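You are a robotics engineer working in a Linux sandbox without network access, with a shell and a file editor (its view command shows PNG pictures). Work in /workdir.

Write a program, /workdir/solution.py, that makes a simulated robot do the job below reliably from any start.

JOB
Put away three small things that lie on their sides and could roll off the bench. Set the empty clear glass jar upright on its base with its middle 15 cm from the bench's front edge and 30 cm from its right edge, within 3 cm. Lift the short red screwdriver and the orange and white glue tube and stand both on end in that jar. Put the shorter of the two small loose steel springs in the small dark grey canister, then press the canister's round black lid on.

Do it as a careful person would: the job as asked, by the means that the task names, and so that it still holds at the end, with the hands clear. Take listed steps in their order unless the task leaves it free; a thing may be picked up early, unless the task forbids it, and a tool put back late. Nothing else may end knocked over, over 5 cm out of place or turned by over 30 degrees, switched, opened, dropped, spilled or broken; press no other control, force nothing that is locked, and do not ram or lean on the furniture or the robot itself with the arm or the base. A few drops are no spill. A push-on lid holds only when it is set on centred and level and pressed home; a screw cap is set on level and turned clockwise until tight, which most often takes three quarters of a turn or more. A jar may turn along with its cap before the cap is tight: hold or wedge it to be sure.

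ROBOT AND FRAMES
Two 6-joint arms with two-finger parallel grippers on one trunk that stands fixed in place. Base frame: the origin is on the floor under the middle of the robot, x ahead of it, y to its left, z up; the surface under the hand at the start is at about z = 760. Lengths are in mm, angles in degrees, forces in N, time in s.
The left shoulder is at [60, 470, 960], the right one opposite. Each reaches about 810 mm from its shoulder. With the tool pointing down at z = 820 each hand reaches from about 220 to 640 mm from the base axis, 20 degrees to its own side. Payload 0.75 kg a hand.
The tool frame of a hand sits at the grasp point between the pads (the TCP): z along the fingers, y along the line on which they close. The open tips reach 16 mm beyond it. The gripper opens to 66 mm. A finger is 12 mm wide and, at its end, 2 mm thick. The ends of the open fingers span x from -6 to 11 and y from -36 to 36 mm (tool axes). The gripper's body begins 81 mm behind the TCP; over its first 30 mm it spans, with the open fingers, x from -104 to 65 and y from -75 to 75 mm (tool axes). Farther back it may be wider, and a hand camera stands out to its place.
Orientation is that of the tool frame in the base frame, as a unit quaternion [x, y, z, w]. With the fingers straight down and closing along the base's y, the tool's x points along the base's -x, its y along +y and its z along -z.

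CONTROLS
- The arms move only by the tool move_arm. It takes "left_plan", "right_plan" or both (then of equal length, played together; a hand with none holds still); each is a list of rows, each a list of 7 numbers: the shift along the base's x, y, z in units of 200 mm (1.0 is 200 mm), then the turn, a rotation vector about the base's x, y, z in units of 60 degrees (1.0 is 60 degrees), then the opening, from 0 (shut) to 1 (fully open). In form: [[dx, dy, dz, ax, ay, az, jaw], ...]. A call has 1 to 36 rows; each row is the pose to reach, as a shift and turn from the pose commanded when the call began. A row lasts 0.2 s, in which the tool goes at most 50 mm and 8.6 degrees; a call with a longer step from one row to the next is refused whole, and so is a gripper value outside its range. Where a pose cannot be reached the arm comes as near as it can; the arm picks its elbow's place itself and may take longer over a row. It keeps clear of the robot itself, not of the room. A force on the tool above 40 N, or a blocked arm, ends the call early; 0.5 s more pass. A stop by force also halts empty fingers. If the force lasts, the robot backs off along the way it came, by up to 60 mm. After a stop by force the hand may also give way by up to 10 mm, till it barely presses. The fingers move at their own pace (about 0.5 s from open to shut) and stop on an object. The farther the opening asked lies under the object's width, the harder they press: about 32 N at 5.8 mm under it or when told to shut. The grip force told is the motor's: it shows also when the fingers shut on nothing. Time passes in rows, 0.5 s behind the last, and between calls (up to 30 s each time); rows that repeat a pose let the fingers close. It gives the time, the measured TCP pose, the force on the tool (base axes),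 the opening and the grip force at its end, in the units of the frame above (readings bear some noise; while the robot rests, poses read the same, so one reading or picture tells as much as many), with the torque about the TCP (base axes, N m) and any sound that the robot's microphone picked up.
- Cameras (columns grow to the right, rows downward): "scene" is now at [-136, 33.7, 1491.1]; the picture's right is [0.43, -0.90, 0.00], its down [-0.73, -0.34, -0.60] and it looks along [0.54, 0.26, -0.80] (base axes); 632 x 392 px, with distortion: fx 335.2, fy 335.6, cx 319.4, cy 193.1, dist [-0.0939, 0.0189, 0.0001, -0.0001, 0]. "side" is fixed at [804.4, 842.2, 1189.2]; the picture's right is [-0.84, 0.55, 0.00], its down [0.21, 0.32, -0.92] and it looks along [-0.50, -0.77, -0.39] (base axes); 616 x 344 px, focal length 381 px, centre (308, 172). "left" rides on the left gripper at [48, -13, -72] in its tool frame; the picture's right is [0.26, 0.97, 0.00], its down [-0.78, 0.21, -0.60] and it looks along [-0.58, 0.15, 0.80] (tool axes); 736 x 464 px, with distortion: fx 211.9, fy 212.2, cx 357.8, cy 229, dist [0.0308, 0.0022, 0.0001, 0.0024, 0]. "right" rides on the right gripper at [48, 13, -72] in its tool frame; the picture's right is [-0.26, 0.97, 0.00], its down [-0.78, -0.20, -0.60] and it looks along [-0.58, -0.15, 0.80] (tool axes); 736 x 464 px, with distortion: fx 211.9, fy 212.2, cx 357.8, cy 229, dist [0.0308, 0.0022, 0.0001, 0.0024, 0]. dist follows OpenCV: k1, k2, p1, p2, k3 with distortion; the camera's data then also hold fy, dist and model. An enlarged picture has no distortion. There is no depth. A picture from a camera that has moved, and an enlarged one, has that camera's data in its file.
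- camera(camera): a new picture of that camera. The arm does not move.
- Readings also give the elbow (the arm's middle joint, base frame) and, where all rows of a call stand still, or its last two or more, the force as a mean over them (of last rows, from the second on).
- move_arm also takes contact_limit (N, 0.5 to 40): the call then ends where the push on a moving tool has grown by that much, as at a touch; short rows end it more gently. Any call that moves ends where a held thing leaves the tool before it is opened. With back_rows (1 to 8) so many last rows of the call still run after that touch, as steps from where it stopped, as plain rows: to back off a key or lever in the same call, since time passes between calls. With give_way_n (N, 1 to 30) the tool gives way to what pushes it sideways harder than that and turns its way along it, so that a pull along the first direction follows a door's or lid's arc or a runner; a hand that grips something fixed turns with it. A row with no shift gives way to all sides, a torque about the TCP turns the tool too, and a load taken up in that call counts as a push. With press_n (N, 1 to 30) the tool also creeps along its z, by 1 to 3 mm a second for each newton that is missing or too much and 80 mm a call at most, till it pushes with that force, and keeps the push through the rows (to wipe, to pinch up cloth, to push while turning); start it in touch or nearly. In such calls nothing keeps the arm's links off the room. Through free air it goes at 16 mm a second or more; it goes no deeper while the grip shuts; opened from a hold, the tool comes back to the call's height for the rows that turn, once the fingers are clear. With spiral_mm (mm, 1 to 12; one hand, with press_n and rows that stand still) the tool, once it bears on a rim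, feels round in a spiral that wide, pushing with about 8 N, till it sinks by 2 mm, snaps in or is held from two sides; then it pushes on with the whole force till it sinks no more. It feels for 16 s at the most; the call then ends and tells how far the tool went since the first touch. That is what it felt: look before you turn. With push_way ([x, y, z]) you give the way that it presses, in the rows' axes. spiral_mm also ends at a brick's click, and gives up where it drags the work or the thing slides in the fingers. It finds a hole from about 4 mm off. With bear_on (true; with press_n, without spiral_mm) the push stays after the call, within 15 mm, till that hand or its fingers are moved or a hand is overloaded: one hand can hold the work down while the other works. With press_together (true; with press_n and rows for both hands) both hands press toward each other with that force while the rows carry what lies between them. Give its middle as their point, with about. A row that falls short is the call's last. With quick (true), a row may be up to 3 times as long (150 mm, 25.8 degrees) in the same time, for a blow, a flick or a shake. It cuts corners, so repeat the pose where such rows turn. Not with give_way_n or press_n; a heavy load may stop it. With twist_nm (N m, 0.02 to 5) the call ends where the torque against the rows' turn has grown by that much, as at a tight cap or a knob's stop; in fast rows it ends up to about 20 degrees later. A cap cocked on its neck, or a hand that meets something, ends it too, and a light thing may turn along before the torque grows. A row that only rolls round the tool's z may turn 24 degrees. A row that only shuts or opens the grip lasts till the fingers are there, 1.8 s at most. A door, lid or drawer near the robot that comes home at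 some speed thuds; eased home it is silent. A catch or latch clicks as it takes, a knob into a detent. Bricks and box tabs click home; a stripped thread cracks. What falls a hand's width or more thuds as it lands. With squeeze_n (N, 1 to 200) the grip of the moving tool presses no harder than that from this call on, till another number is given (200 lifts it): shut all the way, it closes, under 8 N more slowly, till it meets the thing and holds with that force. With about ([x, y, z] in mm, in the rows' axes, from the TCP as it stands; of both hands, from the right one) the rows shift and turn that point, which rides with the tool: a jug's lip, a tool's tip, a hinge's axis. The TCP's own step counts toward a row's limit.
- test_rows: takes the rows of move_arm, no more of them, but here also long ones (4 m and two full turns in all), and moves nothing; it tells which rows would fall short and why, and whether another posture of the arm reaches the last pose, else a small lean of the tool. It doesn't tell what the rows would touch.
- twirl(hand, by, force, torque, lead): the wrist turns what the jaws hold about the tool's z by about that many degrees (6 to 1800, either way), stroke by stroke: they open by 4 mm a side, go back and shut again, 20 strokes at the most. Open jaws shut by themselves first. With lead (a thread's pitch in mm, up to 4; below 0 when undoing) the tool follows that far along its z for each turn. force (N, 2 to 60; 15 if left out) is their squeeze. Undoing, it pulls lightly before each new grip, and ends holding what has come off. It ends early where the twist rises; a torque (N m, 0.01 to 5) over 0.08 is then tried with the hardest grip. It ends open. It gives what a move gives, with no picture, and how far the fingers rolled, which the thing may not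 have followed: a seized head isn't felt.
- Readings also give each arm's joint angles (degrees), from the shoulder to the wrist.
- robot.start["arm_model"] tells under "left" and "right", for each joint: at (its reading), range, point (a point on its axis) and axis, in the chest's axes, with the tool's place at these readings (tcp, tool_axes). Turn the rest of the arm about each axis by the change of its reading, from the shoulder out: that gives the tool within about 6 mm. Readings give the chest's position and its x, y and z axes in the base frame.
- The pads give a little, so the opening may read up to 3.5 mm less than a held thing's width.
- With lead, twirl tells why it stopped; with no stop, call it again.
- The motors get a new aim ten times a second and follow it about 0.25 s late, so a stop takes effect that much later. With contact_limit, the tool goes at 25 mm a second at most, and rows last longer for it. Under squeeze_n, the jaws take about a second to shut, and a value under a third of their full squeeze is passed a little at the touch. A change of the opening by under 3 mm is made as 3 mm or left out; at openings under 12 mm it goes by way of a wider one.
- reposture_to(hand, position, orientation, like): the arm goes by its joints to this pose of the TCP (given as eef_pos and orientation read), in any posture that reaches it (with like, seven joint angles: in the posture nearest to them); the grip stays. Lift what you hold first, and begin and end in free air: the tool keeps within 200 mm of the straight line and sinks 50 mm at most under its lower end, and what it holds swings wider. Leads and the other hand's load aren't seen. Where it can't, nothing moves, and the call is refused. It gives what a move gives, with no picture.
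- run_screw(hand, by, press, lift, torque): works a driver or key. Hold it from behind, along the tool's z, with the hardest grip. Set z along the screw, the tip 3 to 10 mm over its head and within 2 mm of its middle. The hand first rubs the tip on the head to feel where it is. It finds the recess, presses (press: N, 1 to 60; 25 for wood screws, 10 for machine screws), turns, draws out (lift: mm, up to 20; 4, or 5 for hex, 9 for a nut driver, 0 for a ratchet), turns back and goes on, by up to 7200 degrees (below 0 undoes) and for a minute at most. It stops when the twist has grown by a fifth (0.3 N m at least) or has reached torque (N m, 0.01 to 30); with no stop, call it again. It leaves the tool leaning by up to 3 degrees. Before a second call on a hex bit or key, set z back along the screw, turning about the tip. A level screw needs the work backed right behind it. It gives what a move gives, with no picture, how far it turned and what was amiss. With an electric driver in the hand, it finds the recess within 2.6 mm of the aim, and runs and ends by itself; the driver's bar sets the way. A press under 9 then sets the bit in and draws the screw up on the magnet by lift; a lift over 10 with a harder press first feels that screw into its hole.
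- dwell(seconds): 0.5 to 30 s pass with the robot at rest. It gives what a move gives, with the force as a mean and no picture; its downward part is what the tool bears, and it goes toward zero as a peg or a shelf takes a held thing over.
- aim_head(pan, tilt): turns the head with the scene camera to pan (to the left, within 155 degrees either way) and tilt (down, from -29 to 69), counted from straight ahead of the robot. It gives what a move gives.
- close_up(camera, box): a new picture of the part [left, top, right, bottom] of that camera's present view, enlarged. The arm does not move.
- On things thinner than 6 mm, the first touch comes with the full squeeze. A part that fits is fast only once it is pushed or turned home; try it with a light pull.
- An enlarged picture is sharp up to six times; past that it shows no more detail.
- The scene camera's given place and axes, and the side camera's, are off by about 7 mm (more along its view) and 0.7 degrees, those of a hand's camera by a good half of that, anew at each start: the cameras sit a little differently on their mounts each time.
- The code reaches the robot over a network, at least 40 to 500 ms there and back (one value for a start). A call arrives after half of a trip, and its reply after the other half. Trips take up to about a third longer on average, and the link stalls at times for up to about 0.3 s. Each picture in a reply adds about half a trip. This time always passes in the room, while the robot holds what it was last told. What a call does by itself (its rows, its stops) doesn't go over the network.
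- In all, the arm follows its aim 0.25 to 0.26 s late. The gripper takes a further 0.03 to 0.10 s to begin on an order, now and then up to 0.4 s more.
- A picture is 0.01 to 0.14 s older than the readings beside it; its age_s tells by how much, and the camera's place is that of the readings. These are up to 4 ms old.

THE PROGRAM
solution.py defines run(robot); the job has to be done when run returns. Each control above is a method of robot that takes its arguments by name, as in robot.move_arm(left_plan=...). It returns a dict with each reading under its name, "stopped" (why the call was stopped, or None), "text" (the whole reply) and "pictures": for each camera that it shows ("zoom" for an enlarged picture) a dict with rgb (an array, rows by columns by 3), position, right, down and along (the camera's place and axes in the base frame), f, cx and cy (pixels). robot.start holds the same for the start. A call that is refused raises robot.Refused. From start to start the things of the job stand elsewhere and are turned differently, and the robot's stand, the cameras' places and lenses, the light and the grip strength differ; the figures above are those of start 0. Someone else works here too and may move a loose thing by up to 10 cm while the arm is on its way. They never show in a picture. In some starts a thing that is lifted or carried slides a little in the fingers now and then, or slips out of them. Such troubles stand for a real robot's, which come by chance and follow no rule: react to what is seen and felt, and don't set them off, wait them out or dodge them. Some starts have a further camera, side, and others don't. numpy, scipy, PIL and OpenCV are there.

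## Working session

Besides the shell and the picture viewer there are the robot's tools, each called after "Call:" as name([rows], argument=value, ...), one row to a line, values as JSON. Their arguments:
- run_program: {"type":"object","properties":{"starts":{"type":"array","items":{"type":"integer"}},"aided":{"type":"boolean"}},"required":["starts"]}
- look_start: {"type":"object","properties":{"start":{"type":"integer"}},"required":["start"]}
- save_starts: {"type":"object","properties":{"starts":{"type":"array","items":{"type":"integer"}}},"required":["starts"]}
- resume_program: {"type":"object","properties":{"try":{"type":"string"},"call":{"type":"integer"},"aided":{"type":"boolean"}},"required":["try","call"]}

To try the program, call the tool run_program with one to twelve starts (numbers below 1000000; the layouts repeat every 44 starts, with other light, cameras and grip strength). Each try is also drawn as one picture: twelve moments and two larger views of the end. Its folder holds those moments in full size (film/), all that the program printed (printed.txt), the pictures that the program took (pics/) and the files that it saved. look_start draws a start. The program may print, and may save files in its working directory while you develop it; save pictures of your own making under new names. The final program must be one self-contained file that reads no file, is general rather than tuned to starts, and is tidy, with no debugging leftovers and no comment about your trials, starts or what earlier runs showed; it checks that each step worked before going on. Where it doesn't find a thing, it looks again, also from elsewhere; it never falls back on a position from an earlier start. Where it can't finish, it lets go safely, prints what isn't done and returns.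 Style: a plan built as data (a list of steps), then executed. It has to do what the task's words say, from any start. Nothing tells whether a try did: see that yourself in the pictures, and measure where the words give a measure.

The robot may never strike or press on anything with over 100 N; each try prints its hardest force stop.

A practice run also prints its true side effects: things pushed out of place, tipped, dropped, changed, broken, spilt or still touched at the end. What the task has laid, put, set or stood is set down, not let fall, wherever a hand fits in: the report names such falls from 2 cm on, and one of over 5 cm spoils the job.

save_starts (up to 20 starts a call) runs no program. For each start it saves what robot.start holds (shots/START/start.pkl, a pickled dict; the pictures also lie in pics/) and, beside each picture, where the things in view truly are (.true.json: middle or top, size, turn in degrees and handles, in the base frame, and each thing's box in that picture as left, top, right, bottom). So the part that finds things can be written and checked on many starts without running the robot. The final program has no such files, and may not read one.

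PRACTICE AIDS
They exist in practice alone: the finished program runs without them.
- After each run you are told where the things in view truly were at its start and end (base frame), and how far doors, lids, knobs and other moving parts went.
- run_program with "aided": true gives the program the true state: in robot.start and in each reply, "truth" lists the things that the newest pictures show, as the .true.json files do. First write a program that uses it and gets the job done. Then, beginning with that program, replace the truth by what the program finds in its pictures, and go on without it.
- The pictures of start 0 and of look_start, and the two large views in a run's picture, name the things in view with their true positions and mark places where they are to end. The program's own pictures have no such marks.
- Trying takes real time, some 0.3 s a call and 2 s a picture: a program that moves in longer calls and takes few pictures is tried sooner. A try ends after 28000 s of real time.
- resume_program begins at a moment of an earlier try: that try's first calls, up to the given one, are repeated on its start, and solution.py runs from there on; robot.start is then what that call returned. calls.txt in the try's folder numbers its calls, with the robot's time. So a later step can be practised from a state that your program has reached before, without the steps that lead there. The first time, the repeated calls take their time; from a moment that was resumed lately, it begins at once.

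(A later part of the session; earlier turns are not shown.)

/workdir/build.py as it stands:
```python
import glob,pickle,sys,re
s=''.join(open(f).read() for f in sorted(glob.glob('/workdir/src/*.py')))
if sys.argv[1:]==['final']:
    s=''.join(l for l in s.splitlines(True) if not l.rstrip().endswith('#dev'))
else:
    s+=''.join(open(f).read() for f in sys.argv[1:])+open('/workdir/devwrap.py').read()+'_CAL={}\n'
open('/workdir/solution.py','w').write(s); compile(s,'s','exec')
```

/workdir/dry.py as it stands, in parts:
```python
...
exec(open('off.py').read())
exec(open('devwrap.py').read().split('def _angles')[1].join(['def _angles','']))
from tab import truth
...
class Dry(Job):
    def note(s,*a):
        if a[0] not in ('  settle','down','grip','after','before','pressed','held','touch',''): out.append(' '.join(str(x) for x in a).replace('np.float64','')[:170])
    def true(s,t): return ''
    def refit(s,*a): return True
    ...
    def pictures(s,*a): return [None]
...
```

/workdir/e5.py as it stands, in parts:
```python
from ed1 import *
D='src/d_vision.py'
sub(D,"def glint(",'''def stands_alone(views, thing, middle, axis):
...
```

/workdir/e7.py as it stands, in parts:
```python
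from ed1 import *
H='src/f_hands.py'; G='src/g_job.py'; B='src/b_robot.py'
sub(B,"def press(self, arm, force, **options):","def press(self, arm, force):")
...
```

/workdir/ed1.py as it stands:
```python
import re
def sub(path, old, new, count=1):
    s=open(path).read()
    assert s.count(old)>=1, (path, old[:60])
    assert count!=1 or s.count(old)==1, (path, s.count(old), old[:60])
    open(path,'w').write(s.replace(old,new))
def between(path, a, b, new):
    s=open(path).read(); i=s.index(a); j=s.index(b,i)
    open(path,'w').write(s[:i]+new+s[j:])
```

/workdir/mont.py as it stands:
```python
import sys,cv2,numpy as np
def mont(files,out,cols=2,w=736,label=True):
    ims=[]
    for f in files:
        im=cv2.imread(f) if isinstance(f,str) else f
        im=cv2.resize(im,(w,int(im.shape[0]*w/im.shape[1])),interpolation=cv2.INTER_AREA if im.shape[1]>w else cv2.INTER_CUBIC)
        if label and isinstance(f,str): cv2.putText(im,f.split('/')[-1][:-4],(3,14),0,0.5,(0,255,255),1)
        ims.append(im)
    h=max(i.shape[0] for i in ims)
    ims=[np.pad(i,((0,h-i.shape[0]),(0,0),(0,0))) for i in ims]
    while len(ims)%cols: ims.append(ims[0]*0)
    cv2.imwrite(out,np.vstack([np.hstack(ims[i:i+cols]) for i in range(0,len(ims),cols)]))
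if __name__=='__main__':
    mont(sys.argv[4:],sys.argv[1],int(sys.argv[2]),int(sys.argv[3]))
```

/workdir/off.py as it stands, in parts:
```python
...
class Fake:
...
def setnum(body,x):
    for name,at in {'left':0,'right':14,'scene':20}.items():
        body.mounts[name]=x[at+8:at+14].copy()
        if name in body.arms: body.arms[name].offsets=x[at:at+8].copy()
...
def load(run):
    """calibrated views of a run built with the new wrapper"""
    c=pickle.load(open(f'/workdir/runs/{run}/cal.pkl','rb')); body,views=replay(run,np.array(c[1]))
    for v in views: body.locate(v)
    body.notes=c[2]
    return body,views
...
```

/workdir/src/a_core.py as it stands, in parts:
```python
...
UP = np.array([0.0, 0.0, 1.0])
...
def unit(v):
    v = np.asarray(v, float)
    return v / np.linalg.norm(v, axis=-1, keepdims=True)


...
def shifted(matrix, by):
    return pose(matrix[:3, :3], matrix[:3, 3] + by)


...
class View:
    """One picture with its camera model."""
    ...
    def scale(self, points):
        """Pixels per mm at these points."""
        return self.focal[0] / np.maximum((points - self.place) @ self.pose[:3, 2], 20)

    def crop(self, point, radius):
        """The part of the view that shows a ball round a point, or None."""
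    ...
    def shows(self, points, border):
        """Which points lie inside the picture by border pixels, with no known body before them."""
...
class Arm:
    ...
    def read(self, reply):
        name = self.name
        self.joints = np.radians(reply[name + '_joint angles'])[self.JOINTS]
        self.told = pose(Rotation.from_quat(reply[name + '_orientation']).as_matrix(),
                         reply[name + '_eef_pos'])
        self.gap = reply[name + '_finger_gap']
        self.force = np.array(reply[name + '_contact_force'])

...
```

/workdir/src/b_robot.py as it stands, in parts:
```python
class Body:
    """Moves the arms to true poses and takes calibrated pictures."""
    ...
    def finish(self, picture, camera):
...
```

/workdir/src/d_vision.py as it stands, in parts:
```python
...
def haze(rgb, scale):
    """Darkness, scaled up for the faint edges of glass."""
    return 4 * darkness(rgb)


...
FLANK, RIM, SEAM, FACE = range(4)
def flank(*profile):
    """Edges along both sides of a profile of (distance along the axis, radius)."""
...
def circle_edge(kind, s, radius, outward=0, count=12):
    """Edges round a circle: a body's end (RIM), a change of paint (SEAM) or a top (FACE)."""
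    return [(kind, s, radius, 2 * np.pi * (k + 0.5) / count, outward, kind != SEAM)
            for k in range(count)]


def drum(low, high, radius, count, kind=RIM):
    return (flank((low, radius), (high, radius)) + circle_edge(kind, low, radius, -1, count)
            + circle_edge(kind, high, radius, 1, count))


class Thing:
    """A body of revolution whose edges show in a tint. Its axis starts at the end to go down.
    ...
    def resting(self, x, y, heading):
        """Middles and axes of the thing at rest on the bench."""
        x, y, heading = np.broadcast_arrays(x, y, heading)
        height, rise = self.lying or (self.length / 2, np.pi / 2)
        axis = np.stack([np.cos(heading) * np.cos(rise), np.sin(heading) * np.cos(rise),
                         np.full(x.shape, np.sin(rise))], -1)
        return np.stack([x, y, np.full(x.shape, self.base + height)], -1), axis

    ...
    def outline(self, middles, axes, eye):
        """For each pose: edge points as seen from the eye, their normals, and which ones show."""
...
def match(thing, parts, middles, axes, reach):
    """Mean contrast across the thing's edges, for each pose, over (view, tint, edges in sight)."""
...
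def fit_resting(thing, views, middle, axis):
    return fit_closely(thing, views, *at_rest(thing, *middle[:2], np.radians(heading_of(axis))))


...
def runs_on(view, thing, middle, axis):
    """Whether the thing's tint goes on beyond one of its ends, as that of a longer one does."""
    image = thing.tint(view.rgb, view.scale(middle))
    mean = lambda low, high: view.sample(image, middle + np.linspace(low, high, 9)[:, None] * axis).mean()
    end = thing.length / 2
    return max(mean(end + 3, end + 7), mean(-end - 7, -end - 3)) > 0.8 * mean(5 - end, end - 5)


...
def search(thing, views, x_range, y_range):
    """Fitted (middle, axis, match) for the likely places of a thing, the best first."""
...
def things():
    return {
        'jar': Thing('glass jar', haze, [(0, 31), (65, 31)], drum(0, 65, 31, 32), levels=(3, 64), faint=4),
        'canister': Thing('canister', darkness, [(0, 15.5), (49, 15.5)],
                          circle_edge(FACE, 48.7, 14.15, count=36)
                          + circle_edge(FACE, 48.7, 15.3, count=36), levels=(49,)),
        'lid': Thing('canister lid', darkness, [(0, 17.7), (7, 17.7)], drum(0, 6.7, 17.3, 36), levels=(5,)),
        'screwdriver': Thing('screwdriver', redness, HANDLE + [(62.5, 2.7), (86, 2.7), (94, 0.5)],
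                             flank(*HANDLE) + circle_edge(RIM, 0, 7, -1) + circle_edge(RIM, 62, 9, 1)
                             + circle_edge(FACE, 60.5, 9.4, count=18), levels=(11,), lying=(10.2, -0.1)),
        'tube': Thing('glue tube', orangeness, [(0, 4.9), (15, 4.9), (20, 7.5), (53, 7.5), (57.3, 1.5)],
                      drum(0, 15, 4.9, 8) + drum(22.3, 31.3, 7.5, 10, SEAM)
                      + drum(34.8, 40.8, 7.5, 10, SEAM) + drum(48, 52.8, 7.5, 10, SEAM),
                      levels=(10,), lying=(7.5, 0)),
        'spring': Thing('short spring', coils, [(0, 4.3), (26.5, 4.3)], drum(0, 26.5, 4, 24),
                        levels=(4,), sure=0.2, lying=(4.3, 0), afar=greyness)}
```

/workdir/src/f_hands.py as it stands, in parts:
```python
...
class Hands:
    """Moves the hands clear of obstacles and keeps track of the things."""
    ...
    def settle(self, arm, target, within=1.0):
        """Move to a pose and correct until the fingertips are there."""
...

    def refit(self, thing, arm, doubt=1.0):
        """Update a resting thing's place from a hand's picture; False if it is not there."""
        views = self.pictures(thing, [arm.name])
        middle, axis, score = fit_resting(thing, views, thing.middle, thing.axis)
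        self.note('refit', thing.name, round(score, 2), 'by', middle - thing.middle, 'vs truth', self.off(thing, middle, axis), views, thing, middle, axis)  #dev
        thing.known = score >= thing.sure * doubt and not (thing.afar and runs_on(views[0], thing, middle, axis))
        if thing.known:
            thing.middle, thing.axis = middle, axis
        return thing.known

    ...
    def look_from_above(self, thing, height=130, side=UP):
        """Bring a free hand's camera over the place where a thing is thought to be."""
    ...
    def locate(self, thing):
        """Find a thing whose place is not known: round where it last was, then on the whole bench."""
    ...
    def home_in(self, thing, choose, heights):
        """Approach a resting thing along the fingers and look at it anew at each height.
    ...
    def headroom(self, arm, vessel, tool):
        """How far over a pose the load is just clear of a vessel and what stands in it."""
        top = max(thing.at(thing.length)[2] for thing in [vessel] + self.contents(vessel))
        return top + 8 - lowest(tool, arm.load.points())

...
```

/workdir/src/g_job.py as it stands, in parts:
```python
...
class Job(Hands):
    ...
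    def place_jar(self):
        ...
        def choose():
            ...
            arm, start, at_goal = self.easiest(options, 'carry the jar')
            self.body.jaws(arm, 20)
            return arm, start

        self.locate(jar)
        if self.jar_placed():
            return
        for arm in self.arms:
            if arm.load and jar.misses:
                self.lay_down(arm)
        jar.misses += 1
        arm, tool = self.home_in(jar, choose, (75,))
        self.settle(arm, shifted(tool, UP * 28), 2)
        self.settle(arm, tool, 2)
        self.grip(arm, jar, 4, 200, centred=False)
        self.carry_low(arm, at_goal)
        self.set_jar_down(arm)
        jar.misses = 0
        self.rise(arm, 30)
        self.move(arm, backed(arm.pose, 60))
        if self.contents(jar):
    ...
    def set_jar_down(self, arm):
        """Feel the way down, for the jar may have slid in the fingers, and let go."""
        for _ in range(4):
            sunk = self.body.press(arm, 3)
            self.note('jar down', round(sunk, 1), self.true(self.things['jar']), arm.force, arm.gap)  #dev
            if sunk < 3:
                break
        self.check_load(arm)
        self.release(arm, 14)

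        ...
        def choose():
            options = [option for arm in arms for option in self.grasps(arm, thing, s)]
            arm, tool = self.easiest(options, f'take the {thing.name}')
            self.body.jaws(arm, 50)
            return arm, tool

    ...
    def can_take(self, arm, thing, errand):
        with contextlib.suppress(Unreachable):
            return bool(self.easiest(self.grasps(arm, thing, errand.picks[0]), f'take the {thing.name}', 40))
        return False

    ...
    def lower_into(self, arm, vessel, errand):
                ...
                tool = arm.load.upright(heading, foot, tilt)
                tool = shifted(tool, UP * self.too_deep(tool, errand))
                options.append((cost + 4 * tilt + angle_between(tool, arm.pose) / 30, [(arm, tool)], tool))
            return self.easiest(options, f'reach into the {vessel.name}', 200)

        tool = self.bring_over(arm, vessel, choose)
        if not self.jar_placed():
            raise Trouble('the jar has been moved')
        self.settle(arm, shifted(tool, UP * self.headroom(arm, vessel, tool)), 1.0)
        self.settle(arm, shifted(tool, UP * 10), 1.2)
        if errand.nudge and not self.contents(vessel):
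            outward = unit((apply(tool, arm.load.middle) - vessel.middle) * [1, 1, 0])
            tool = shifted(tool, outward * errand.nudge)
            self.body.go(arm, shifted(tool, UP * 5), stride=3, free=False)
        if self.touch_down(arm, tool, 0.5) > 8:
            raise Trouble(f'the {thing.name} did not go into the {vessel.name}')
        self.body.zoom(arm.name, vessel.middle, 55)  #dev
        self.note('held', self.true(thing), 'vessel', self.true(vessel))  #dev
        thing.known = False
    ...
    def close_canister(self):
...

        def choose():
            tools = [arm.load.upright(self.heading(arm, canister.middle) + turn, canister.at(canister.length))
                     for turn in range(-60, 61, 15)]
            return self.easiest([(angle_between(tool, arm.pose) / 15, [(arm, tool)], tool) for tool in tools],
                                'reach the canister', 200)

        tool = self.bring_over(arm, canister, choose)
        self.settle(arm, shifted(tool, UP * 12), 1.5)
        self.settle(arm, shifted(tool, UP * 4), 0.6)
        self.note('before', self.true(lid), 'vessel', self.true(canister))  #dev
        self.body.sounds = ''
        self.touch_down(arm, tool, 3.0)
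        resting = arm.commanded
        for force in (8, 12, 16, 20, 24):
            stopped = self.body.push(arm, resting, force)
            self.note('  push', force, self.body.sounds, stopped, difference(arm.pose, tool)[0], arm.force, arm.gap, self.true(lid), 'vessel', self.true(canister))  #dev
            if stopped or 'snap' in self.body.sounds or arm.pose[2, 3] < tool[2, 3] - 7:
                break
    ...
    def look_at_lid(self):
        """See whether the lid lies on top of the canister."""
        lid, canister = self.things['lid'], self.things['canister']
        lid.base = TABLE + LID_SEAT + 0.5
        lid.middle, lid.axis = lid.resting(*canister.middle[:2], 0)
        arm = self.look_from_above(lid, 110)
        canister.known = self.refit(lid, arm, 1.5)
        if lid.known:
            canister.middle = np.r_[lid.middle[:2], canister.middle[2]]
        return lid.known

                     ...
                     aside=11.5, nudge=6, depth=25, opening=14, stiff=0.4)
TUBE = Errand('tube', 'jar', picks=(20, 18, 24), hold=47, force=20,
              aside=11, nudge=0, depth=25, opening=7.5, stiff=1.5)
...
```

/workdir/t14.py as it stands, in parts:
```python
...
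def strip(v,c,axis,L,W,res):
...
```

View /workdir/v/a.png

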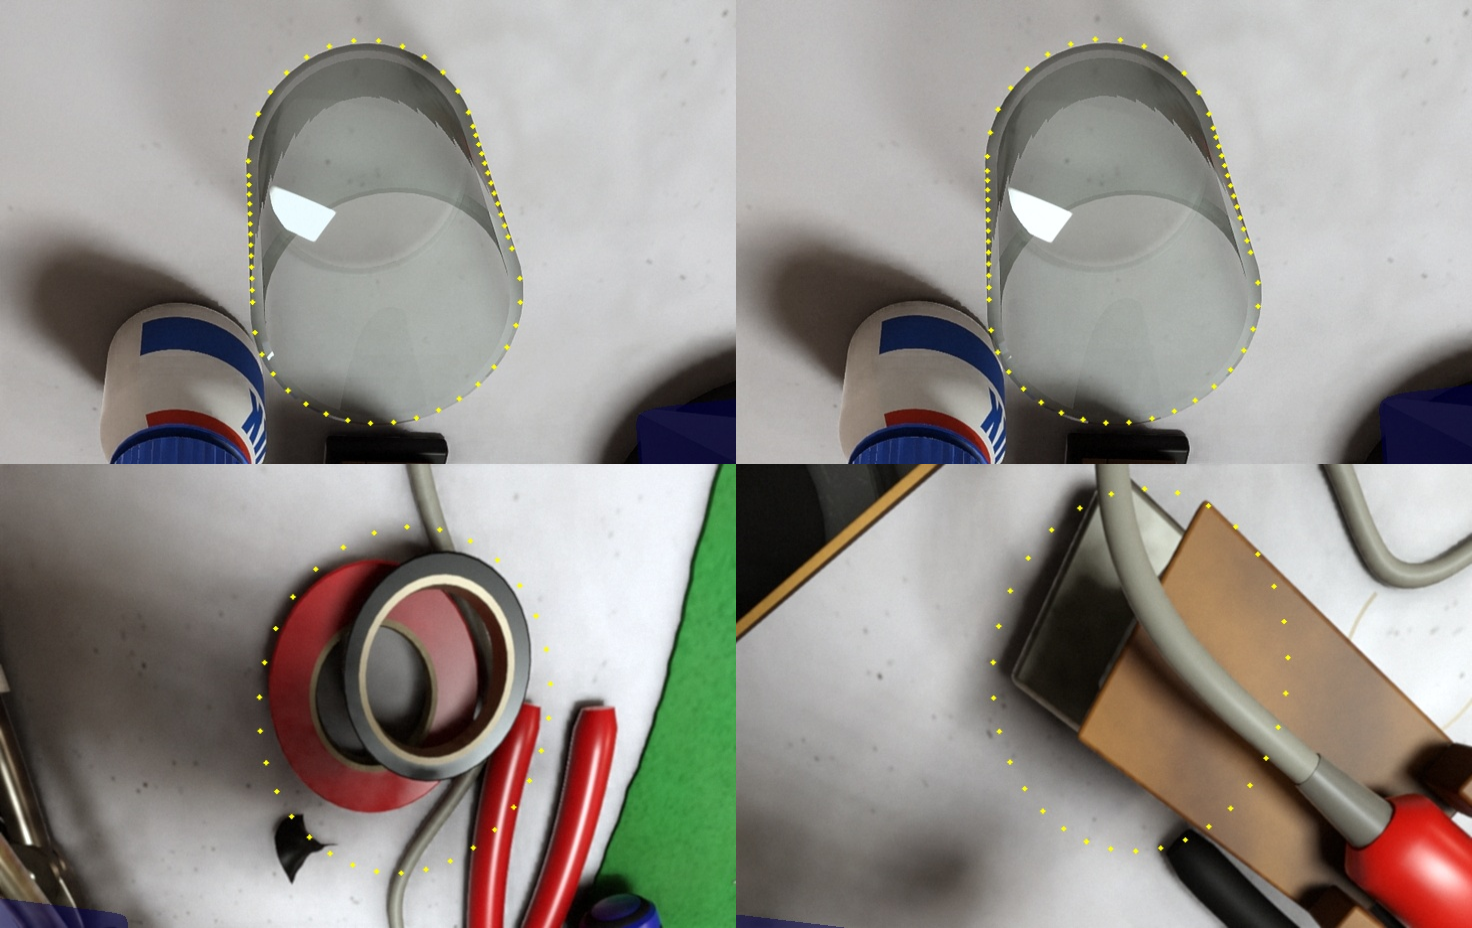

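View /workdir/v/b.png

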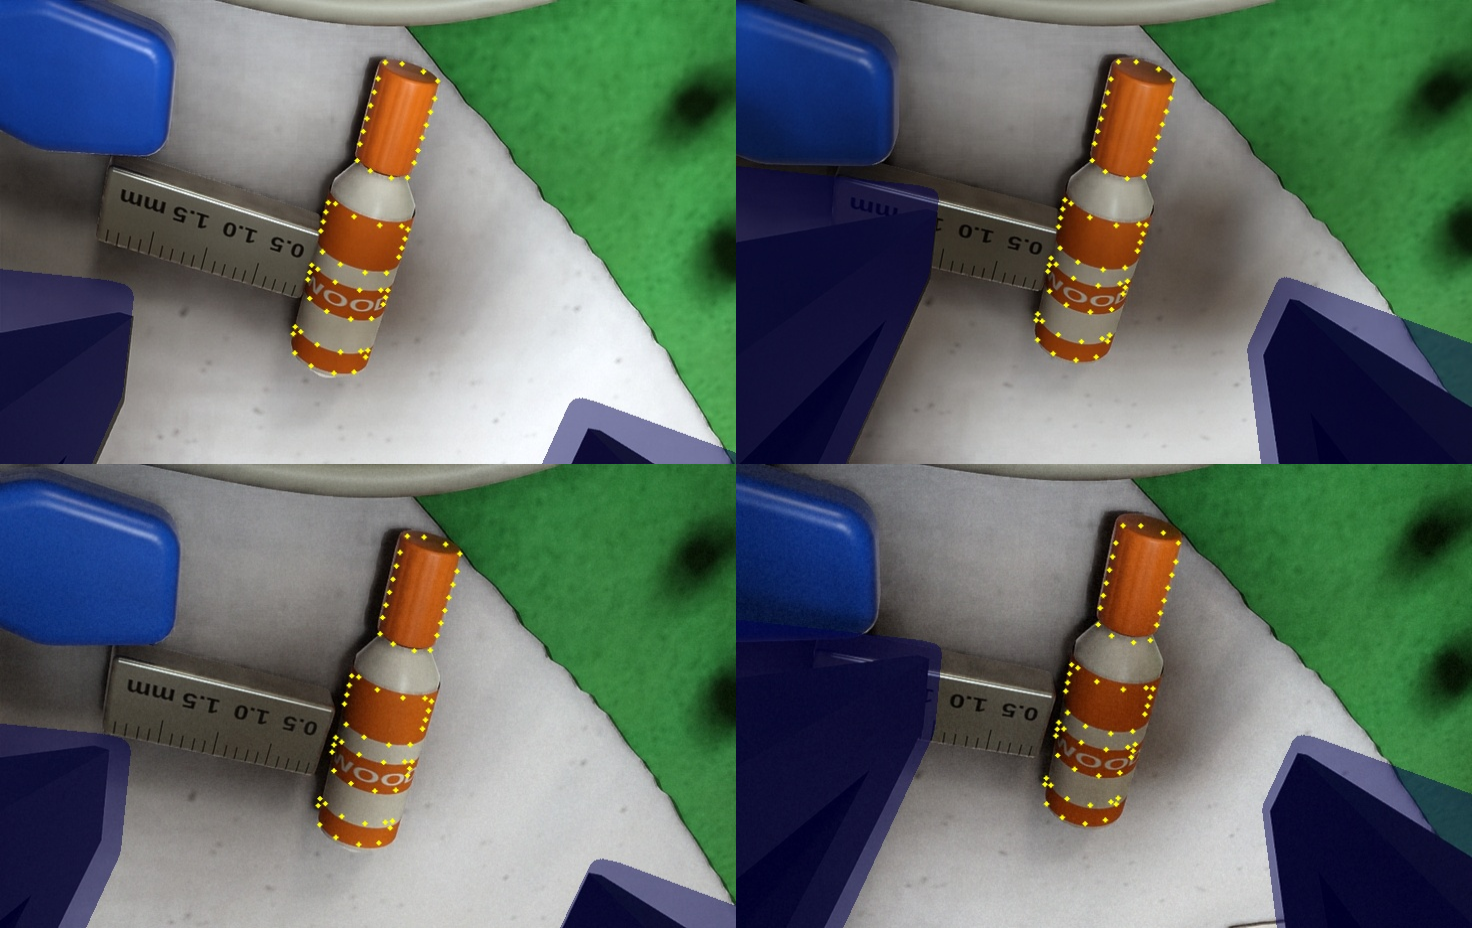

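```bash
cd /workdir && export OMP_NUM_THREADS=1 && python3 - <<'EOF'
import glob,re
for d in sorted(glob.glob('runs/02[234]_start*')):
    L=open(d+'/notes.txt').read().split('\n')
    try: i=next(k for k,l in enumerate(L) if '== stand the glue' in l)
    except StopIteration: continue
    tk=[l for l in L[i:] if 'take the glue' in l and 'False' not in l]
    j=next(k for k in range(i,len(L)) if ' down ' in L[k]); 
    t=[l for l in L[i:j] if 'take the glue' in l and 'False' not in l][-1]
    g=next(l for l in L[j:] if 'grip glue' in l); ins=next(l for l in L[j:] if 'inspect glue' in l)
    print(d[5:],re.search(r"'(h[^']*)'",t).group(1),L[j].split('down')[1].strip(),'|',g.split('gap')[1][:20],'|',ins.split('tube')[1].split('gap')[0], 'laid' if any('set the glue' in l for l in L[j:]) else '')
EOF
grep -h "refit glass" runs/02[234]*/notes.txt | awk '{print $5}' | sort -n | uniq -c | tr '\n' ';'
```

```text
022_start100 h-68 p0 r7 [-0.8  0.3  0.6] [3.5 0.8 5.5] |  13.0 of 15.0 19.2 f |  0.45 [-1.1 -1.8 -0.1] -1.1  laid
022_start101 h-68 p5 r14 [-0.  -0.3  2.5] [-1.4  0.9 14. ] |  13.6 of 15.0 18.8 f |  0.44 [-1.5 -3.3  1.6] -0.0  laid
022_start102 h-68 p5 r14 [0.2 0.  1.4] [-0.2  0.1  5.1] |  13.5 of 15.0 19.7 f |  0.4 [-1.4  0.7  1.2] 2.9  laid
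022_start103 h-68 p0 r7 [-0.4  0.6 -1.1] [2.5 0.7 5.7] |  13.0 of 15.0 19.4 f |  0.4 [-1.9  1.4  0.2] 0.6  laid
022_start104 h-66 p-0 r14 [0.2 0.  0.8] [ 2.   0.2 10.3] |  13.5 of 15.0 18.9 f |  0.42 [-2.1  2.2  0.7] 3.6  laid
022_start105 h-66 p5 r7 [-0.8  0.1 -2.6] [0.9 0.6 6.3] |  13.0 of 15.0 19.2 f |  0.37 [1.2 3.3 2.2] 3.1  laid
022_start106 h-68 p10 r14 [-0.6  0.2  0.3] [ 0.1  0.9 12. ] |  13.6 of 15.0 18.4 f |  0.38 [-2.2 -1.8  1.7] 0.8  laid
022_start107 h-68 p5 r7 [-0.8  0.1 -1.5] [3.9 0.3 5.9] |  12.9 of 15.0 21.6 f |  0.33 [2.3 1.5 2.3] -0.7  laid
022_start109 h-68 p5 r14 [-1.2  0.5 -1.8] [ 4.4 -0.2  5.5] |  13.3 of 15.0 20.2 f |  0.46 [-2.3 -0.2  0.8] 0.9  laid
022_start110 h-66 p10 r14 [ 3.2 -0.3  7.3] [ 1.2  0.1 14.5] |  13.7 of 15.0 18.3 f |  0.42 [-5.1 -0.5 -1. ] -1.1  laid
022_start111 h-66 p5 r14 [-0.5 -0.6  0.7] [-3.3  0.7 11.8] |  13.7 of 15.0 17.8 f |  0.38 [-2.2 -0.   0.2] -1.6  laid
023_start112 h-68 p5 r14 [-1.7 -0.7 -1.2] [-2.3 -0.2  8.3] |  13.7 of 15.0 19.5 f |  0.43 [ 1.6 -0.2  1. ] -0.3  laid
023_start113 h-66 p-0 r7 [-1.1  0.3 -2.2] [-2.6  2.   5.8] |  13.3 of 15.0 18.0 f |  0.49 [-3.2  1.9  0.9] -0.7  laid
023_start114 h-67 p5 r7 [ 0.6 -0.1  0.6] [ 4.1 -0.1 10.3] |  12.8 of 15.0 19.8 f |  0.37 [-0.5 -2.6  1.6] -0.9  laid
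023_start115 h-66 p5 r7 [-1.2  0.6 -0.5] [4.3 0.2 8.9] |  13.0 of 15.0 19.5 f |  0.43 [-2.2 -0.8 -0.1] 1.2  laid
023_start116 h-68 p5 r14 [-0.3  0.4 -0.9] [ 6.7 -0.4  7.3] |  13.7 of 15.0 16.9 f |  0.4 [-0.2 -0.9  0.4] 1.1  laid
023_start117 h-68 p5 r7 [-1.1  1.4  0.1] [-1.5  0.8 11.3] |  13.3 of 15.0 17.6 f |  0.4 [-1.8  0.3  0.9] 2.6  laid
023_start118 h-67 p5 r14 [ 0.   0.4 -0.6] [ 4.4 -0.9  9.8] |  13.6 of 15.0 19.2 f |  0.41 [-2.5  1.4 -1.8] -0.5  laid
023_start119 h-68 p0 r7 [-0.8 -0.  -1.4] [ 0.3 -0.6  5.7] |  13.1 of 15.0 19.7 f |  0.41 [-1.4 -2.1 -1.2] 0.5  laid
023_start121 h-66 p5 r14 [-0.5  0.2 -1.1] [-1.7 -0.5  7.5] |  13.9 of 15.0 18.7 f |  0.4 [-1.7  2.3 -1.3] 2.8  laid
023_start122 h-68 p5 r14 [ 1.1 -0.3  1.3] [1.4 0.6 8.9] |  13.3 of 15.0 20.3 f |  0.45 [-4.   0.1  1.8] 0.7  laid
023_start123 h-66 p10 r7 [-1.8 -1.6 -4.1] [2.5 0.1 6.6] |  13.0 of 15.0 19.2 f |  0.34 [-1.7 -0.9  0.9] 0.8  laid
024_start124 h-66 p-0 r14 [0.3 1.  0.1] [-17.1  -0.3   7.1] |  13.6 of 15.0 20.5 f |  0.43 [-2.1 -2.9 -0.2] 1.4  laid
024_start125 h-66 p5 r14 [-2.1 -0.8 -1.8] [-6.7  0.2  7.9] |  13.8 of 15.0 19.3 f |  0.42 [-1.8  2.  -0.1] -0.2  laid
024_start126 h-66 p5 r7 [ 2.3 -0.9  7.1] [ 2.7  1.  13.1] |  13.6 of 15.0 17.5 f |  0.38 [-3.1  1.6 -1.4] 3.8  laid
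024_start127 h-67 p5 r14 [ 1.6 -0.1  9.7] [-15.3   1.9  17.9] |  13.7 of 15.0 18.0 f |  0.4 [-4.8 -3.3  0.6] 0.0  laid
024_start128 h-68 p5 r14 [-0.1 -0.3  0.6] [ 2.8 -0.9 11. ] |  13.5 of 15.0 21.0 f |  0.42 [-2.3 -1.1  1.2] -0.8  laid
024_start129 h-66 p-0 r7 [ 0.6 -0.   0.3] [-1.1 -1.4  9.2] |  13.1 of 15.0 18.5 f |  0.4 [-4.4  1.3  0.2] -0.2  laid
024_start130 h-68 p0 r7 [-0.1 -2.4  1.3] [0.2 0.3 7.2] |  13.3 of 15.0 17.8 f |  0.42 [-1.9 -2.5  0.1] 0.2  laid
024_start131 h-68 p5 r14 [0.1 0.4 1.5] [ 2.1  1.3 11.2] |  14.0 of 15.0 16.1 f |  0.37 [-4.6 -1.1  0.7] -0.9  laid
024_start132 h-68 p5 r7 [-1.  -0.4 -2. ] [1.3 0.  6.5] |  13.0 of 15.0 19.3 f |  0.39 [-1.2 -0.7 -0.3] 1.0  laid
024_start133 h-66 p-0 r7 [-0.  -0.7 -0.6] [ 2.  -0.7  9.4] |  12.9 of 15.0 21.6 f |  0.54 [-1.3 -1.6 -0.1] -1.1  laid
024_start134 h-66 p10 r14 [-2.1 -1.1 -2.1] [2.1 0.5 8.8] |  13.9 of 15.0 20.1 f |  0.37 [-3.7 -0.8 -0. ] 8.4  laid
024_start135 h-68 p5 r14 [-1.5  0.3 -1.3] [-1.8  0.4  9. ] |  13.5 of 15.0 20.6 f |  0.42 [-3.4  2.3  0.9] 2.3  laid
      1 0.02;      1 0.08;      1 0.12;      1 0.16;      1 0.18;      2 0.2;      1 0.21;      1 0.22;      2 0.23;      1 0.24;      4 0.25;      2 0.26;      1 0.27;      3 0.28;      3 0.3;      2 0.31;      1 0.32;      2 0.33;      5 0.34;      3 0.35;      4 0.36;      6 0.37;      6 0.38;      4 0.39;      5 0.4;      5 0.41;      4 0.42;      9 0.43;      6 0.44;      7 0.45;      7 0.46;      4 0.47;      1 0.48;      4 0.49;      4 0.5;      8 0.51;      4 0.52;      2 0.53;      3 0.54;      5 0.55;     13 0.56;     15 0.57;     24 0.58;     35 0.59;     17 0.6;      9 0.61;     12 0.62;     11 0.63;      9 0.64;      5 0.65;      3 0.66;
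```

```bash
cd /workdir && export OMP_NUM_THREADS=1 && cat > t51.py <<'EOF'
# cache the pictures of all refits (cropped), with the fitted pose
exec(open('off.py').read())
import re,os
os.makedirs('v/rf',exist_ok=True)
N={'glass jar':'jar','canister':'canister','canister lid':'lid'}
for d in sorted(glob.glob('runs/02[234]_start*'))[int(sys.argv[1])::2]:
    r=d.split('/')[-1]; c=pickle.load(open(d+'/cal.pkl','rb')); st,log=pickle.load(open(d+'/log.pkl','rb'))
    want={}
    for l in c[2]:
        m=re.match(r'(\d+) refit (glass jar|canister lid|canister) (\S+) by .* vs truth \[(.*?)\]',l)
        if m: want[int(m.group(1))-1]=(m.group(2),float(m.group(3)),np.array(eval(m.group(4))))
    body=Body(Fake(st)); setnum(body,np.array(c[1])); T={}; out=[]
    for i,(n,k,rep) in enumerate(log):
        for t in rep.get('truth') or []: T[t['name']]=t
        if 'left_eef_pos' in rep:
            for a in body.arms.values(): a.read(rep)
        if i in want:
            p=rep['pictures']['zoom']; p['rgb']=cv2.imdecode(p['rgb'],1); v=body.finish(p,k['camera']); name,s,off=want[i]
            v.rgb=cv2.imencode('.png',v.rgb)[1]; v.free=cv2.imencode('.png',v.free)[1]
            out.append((r,i,N[name],s,np.array(T[name]['centre'])+off,np.linalg.norm(off),v.__dict__))
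    pickle.dump(out,open(f'v/rf/{r}.pkl','wb'))
EOF
(python3 t51.py 0 & python3 t51.py 1; wait); cat > t52.py <<'EOF'
exec(open('off.py').read())
R=[]
for f in sorted(glob.glob('v/rf/*.pkl')):
    for r,i,n,s,m,off,d in pickle.load(open(f,'rb')):
        if n!='jar': continue
        v=View.__new__(View); v.__dict__=d; v.rgb=cv2.imdecode(v.rgb,1); v.free=cv2.imdecode(v.free,0)
        t=things()[n]; m,a=t.resting(m[0],m[1],0)
        c=v.crop(m,t.extent+20); img=t.tint(c.rgb,c.scale(m)); sc=[]
        pts=t.outline(m[None],a[None],c.place)[0][0]
        for reach,wide in ((0.45,None),(0.45,3),(0.45,2),(0.6,3)):
            px=reach*c.scale(m); im=cv2.GaussianBlur(img,None,max(0.6*px,0.5))
            if wide: im=(im-cv2.GaussianBlur(img,None,wide*px))*2
            best=max(match(t,[(c,im,c.shows(pts,px))],m[None]+[[x,y,0] for x in (-.5,0,.5) for y in (-.5,0,.5)],np.tile(a,(9,1)),reach))
            sc.append(best)
        R.append((off<20,r,i,s,*sc))
for k in range(4):
    tr=np.array([x[4+k] for x in R if x[0]]); fa=np.array([x[4+k] for x in R if not x[0]])
    print(k,'true',np.round(np.sort(tr)[:14],2).tolist(),np.median(tr).round(2),'false',np.round(np.sort(fa)[::-1][:8],2).tolist())
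print([(x[1][4:],x[2],x[3],round(x[5],2)) for x in sorted([x for x in R if x[0]],key=lambda x:x[5])[:10]])
EOF
python3 t52.py
```

```text
0 true [0.27, 0.29, 0.3, 0.33, 0.33, 0.34, 0.34, 0.34, 0.35, 0.35, 0.35, 0.35, 0.35, 0.35] 0.57 false [0.37, 0.37, 0.36, 0.36, 0.36, 0.34, 0.32, 0.31]
1 true [0.07, 0.09, 0.11, 0.11, 0.12, 0.13, 0.15, 0.15, 0.15, 0.16, 0.16, 0.16, 0.16, 0.17] 0.46 false [0.2, 0.2, 0.19, 0.17, 0.14, 0.13, 0.13, 0.12]
2 true [0.09, 0.1, 0.11, 0.11, 0.11, 0.15, 0.16, 0.17, 0.17, 0.17, 0.17, 0.18, 0.18, 0.18] 0.5 false [0.21, 0.16, 0.16, 0.14, 0.13, 0.12, 0.12, 0.11]
3 true [0.14, 0.14, 0.15, 0.16, 0.17, 0.17, 0.17, 0.17, 0.18, 0.19, 0.19, 0.19, 0.2, 0.2] 0.48 false [0.2, 0.2, 0.19, 0.18, 0.17, 0.16, 0.16, 0.15]
[('start119', 136, 0.38, np.float64(0.07)), ('start121', 136, 0.34, np.float64(0.09)), ('start127', 92, 0.51, np.float64(0.11)), ('start122', 105, 0.34, np.float64(0.11)), ('start128', 143, 0.3, np.float64(0.12)), ('start101', 92, 0.39, np.float64(0.13)), ('start112', 89, 0.43, np.float64(0.15)), ('start106', 89, 0.37, np.float64(0.15)), ('start114', 99, 0.34, np.float64(0.15)), ('start113', 138, 0.47, np.float64(0.16))]
```

```bash
cd /workdir && python3 mont.py v/a.png 3 490 $(ls runs/023_start119/fit_137_* runs/023_start121/fit_137_* runs/024_start127/fit_093_* runs/023_start122/fit_106_* runs/024_start128/fit_144_* runs/022_start101/fit_093_* runs/023_start112/fit_090_* runs/022_start106/fit_090_* runs/023_start114/fit_100_*)
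```

```text
(no output)
```

View /workdir/v/a.png

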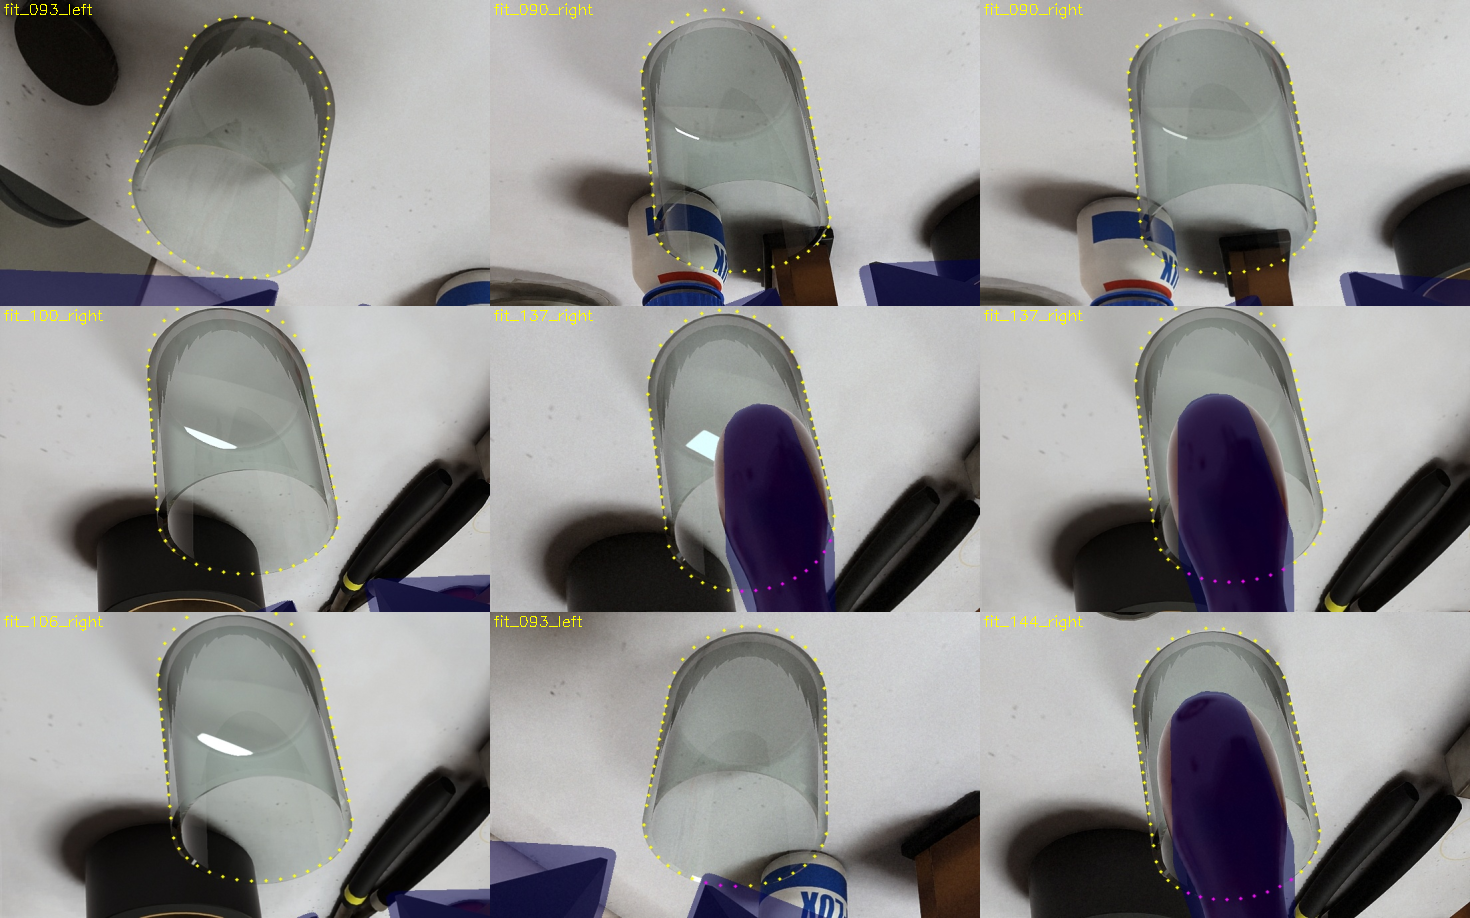

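```bash
cd /workdir && export OMP_NUM_THREADS=1 && cat > t53.py <<'EOF'
exec(open('off.py').read())
D=[]
for f in sorted(glob.glob('v/rf/*.pkl')):
    for r,i,n,s,m,off,d in pickle.load(open(f,'rb')):
        if n!='jar' or off>20: continue
        v=View.__new__(View); v.__dict__=d; v.rgb=cv2.imdecode(v.rgb,1); v.free=cv2.imdecode(v.free,0)
        c=v.crop(m,70); px=0.45*c.scale(m); im=cv2.GaussianBlur(haze(c.rgb,1),None,max(0.6*px,0.5)); c.rgb=None
        D.append((c,im,m,px,np.degrees(np.arccos(unit(c.place-m)[2]))))
print(len(D),np.histogram([d[4] for d in D],range(0,61,10)))
D=[d for d in D if d[4]>22]+[d for d in D if d[4]<=22][::5]
ob=np.array([d[4]>22 for d in D])
G=np.array([[x,y,0] for x in np.arange(-4,4.1,.4) for y in np.arange(-4,4.1,.4)])
def ev(edges):
    t=Thing('j',haze,[(0,31),(65,31)],edges,levels=(3,),faint=4); out=[]
    for c,im,m,px,_ in D:
        m,a=t.resting(m[0],m[1],0); pts=t.outline(m[None],a[None],c.place)[0][0]
        out.append(match(t,[(c,im,c.shows(pts,px))],m+G,np.tile(a,(len(G),1)),0.45).max())
    out=np.array(out); return f'oblique {out[ob].mean():.3f} min {np.sort(out[ob])[:3].round(2).tolist()} steep {out[~ob].mean():.3f}'
opts=[(0,31,65,31),(0,31,64,31),(0,31,63,31),(0,31,62,31),(2,31,64,31),(3,31,64,31),(0,30,64,31),(0,29,64,31),(1,30.5,64,30.5),(1,30.7,64,30.7),(2,30.7,64,30.7),(2,31,65,31),(2,31,63,31),(0,30.5,64,30.5)]
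for s0,r0,s1,r1 in opts[int(sys.argv[1])::2]:
    print((s0,r0,s1,r1),ev(flank((4,r1),(s1,r1))+circle_edge(RIM,s0,r0,-1,32)+circle_edge(RIM,s1,r1,1,32)),flush=True)
EOF
(python3 t53.py 0 > v/o0.txt & python3 t53.py 1 > v/o1.txt; wait); cat v/o0.txt v/o1.txt; python3 -c "
import json;print([t for t in json.load(open('shots/0/pics/000_scene.true.json')) if 'jar' in t['name']])" 2>/dev/null || ls shots/0 shots/0/pics
```

```text
257 (array([87, 65,  3, 32, 58, 12]), array([ 0, 10, 20, 30, 40, 50, 60]))
(0, 31, 65, 31) oblique 0.434 min [0.31, 0.32, 0.33] steep 0.582
(0, 31, 63, 31) oblique 0.401 min [0.25, 0.26, 0.26] steep 0.544
(2, 31, 64, 31) oblique 0.432 min [0.27, 0.3, 0.31] steep 0.565
(0, 30, 64, 31) oblique 0.409 min [0.25, 0.26, 0.29] steep 0.555
(1, 30.5, 64, 30.5) oblique 0.393 min [0.27, 0.28, 0.28] steep 0.395
(2, 30.7, 64, 30.7) oblique 0.405 min [0.25, 0.26, 0.27] steep 0.507
(2, 31, 63, 31) oblique 0.414 min [0.25, 0.27, 0.27] steep 0.547
257 (array([87, 65,  3, 32, 58, 12]), array([ 0, 10, 20, 30, 40, 50, 60]))
(0, 31, 64, 31) oblique 0.424 min [0.3, 0.31, 0.31] steep 0.567
(0, 31, 62, 31) oblique 0.394 min [0.26, 0.27, 0.27] steep 0.468
(3, 31, 64, 31) oblique 0.438 min [0.3, 0.32, 0.33] steep 0.565
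(0, 29, 64, 31) oblique 0.384 min [0.26, 0.27, 0.27] steep 0.522
(1, 30.7, 64, 30.7) oblique 0.402 min [0.24, 0.25, 0.25] steep 0.506
(2, 31, 65, 31) oblique 0.448 min [0.33, 0.33, 0.33] steep 0.580
(0, 30.5, 64, 30.5) oblique 0.385 min [0.29, 0.29, 0.29] steep 0.394
shots/0:
pics
start.pkl

shots/0/pics:
000_left.json
000_left.png
000_left.true.json
000_right.json
000_right.png
000_right.true.json
000_scene.json
000_scene.png
000_scene.true.json
000_side.json
000_side.png
000_side.true.json
```

```bash
cd /workdir && export OMP_NUM_THREADS=1 && sed -i 's/^opts=.*/opts=[(4,31,65,31),(3,31,65,31),(2,31,66,31),(0,31,66,31),(0,31,67,31),(3,31,67,31),(2,31.25,65,31.25),(0,31.25,65,31.25),(5,31,66,31),(0,31,69,31),(2,31.5,65,31.5),(0,31.5,65,31)]/' t53.py; (python3 t53.py 0 > v/o0.txt & python3 t53.py 1 > v/o1.txt; wait); cat v/o0.txt v/o1.txt; grep -o '"name": "glass jar"[^}]*' shots/0/pics/000_scene.true.json | head -2;  python3 -c "
import json;d=json.load(open('shots/0/pics/000_scene.true.json'));print(str(d)[:600])"
```

```text
257 (array([87, 65,  3, 32, 58, 12]), array([ 0, 10, 20, 30, 40, 50, 60]))
(4, 31, 65, 31) oblique 0.460 min [0.32, 0.34, 0.34] steep 0.580
(2, 31, 66, 31) oblique 0.436 min [0.32, 0.33, 0.34] steep 0.582
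(0, 31, 67, 31) oblique 0.398 min [0.28, 0.28, 0.29] steep 0.568
(2, 31.25, 65, 31.25) oblique 0.454 min [0.33, 0.34, 0.35] steep 0.576
(5, 31, 66, 31) oblique 0.470 min [0.28, 0.32, 0.35] steep 0.582
(2, 31.5, 65, 31.5) oblique 0.461 min [0.33, 0.36, 0.36] steep 0.561
257 (array([87, 65,  3, 32, 58, 12]), array([ 0, 10, 20, 30, 40, 50, 60]))
(3, 31, 65, 31) oblique 0.460 min [0.34, 0.34, 0.36] steep 0.580
(0, 31, 66, 31) oblique 0.416 min [0.29, 0.3, 0.3] steep 0.580
(3, 31, 67, 31) oblique 0.426 min [0.3, 0.32, 0.33] steep 0.574
(0, 31.25, 65, 31.25) oblique 0.431 min [0.29, 0.32, 0.32] steep 0.576
(0, 31, 69, 31) oblique 0.366 min [0.26, 0.26, 0.26] steep 0.441
(0, 31.5, 65, 31) oblique 0.419 min [0.31, 0.31, 0.31] steep 0.573
"name": "glass jar", "centre": [390.0, -63.0, 792.0], "size": [62.0, 62.0, 65.0], "yaw": 9.0, "tilt": 0, "foot_top_z": [760.0, 825.0], "box": [433, 205, 467, 239]
{'time_s': 0.0, 'things': [{'name': 'glass jar', 'centre': [390.0, -63.0, 792.0], 'size': [62.0, 62.0, 65.0], 'yaw': 9.0, 'tilt': 0, 'foot_top_z': [760.0, 825.0], 'box': [433, 205, 467, 239]}, {'name': 'workbench end', 'top': [300.0, 0.0, 760.0], 'size': [340.0, 150.0], 'yaw': -90.0}, {'name': 'short screwdriver', 'centre': [582.0, 403.0, 770.0], 'size': [27.0, 27.0, 94.0], 'yaw': -99.0, 'tilt': 83, 'foot_top_z': [747.0, 793.0], 'box': [307, 116, 320, 135]}, {'name': 'glue tube', 'centre': [585.0, 439.0, 767.0], 'size': [15.0, 15.0, 52.0], 'yaw': 23.0, 'tilt': 90, 'foot_top_z': [757.0, 777.0],
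```

```bash
cd /workdir && export OMP_NUM_THREADS=1 && cat > e8.py <<'EOF'
from ed1 import *
D='src/d_vision.py'; H='src/f_hands.py'; G='src/g_job.py'
sub(D,"drum(0, 65, 31, 32), levels=(3, 64), faint=4),","drum(3, 65, 31, 32),\n                     levels=(3, 64), sure=0.25, faint=4),")
sub(H,"def refit(self, thing, arm, doubt=1.0):","def refit(self, thing, arm, least=0.0):")
sub(H,"        thing.known = score >= thing.sure * doubt and not (thing.afar and runs_on(views[0], thing, middle, axis))\n",
"        thing.known = (score >= max(thing.sure, least)\n                       and not (thing.afar and runs_on(views[0], thing, middle, axis)))\n")
sub(H,"""            with contextlib.suppress(Unreachable):
                if plain or score > 0.2 and self.refit(thing, self.look_from_above(thing), 1.5):
""","""            least = 0.3 if thing.afar else min(0.85 - score, 0.45)
            with contextlib.suppress(Unreachable):
                if plain or score > 0.2 and self.refit(thing, self.look_from_above(thing), least):
""")
sub(G,"self.refit(lid, arm, 1.5)","self.refit(lid, arm, 0.45)")
sub(H,"""        for _ in range(4):
            self.locate(thing)
            arm, tool = choose()""","""        thing.known = thing.known and thing.misses < 2
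        for _ in range(4):
            self.locate(thing)
            arm, tool = choose()""")
sub(G,"""        jar.misses += 1
        arm, tool = self.home_in(jar, choose, (75,))
""","""        arm, tool = self.home_in(jar, choose, (75, 30))
        jar.misses += 1
""")
sub(G,"            if arm.load and jar.misses:","            if arm.load and self.failures:")
sub(G,"picks=(20, 18, 24)","picks=(17.5, 20, 16)")
sub(G,"""        self.settle(arm, shifted(tool, UP * self.headroom(arm, vessel, tool)), 1.0)
""","""        self.settle(arm, shifted(tool, UP * self.headroom(arm, vessel, tool)), 1.0)
        self.peek(vessel, arm)  #dev
""")
sub(G,"""        self.settle(arm, shifted(tool, UP * 12), 1.5)
""","""        self.settle(arm, shifted(tool, UP * 12), 1.5)
        self.peek(canister, arm)  #dev
""")
EOF
python3 e8.py; cat >> devwrap.py <<'EOF'
def _peek(s,thing,arm):
    views=s.pictures(thing,[arm.name,'scene']); out=[]
    for vs in (views[:1],views[1:],views):
        m,a,sc=fit_resting(thing,vs,thing.middle,thing.axis); out.append((round(float(sc),2),round(float(np.linalg.norm(m-thing.middle)),1)))
    s.note('peek',thing.name,out,views,thing,m,a)
Hands.peek=_peek
EOF
python3 - <<'EOF'
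s=open('/workdir/dry.py').read()
s=s.replace("exec(open('devwrap.py').read().split('def _angles')[1].join(['def _angles','']))","exec(open('devwrap.py').read().split('def _angles')[1].join(['def _angles','']));Hands.peek=lambda *a:None")
open('/workdir/dry.py','w').write(s)
EOF
python3 dry.py 0 0 | grep -c "== .* True"; python3 build.py
```

```text
6
```

```bash
cd /workdir && export OMP_NUM_THREADS=1 && python3 - <<'EOF'
from ed1 import *
G='src/g_job.py'
sub(G,"""        arm, tool = self.home_in(jar, choose, (75, 30))
        jar.misses += 1
""","""        jar.misses += 1
        arm, tool = self.home_in(jar, choose, (75, 30))
""")
sub(G,"            if arm.load and self.failures:","            if arm.load and jar.misses:")
EOF
python3 dry.py 0 0 | grep -c "== .* True"; python3 build.py
```

```text
6
```

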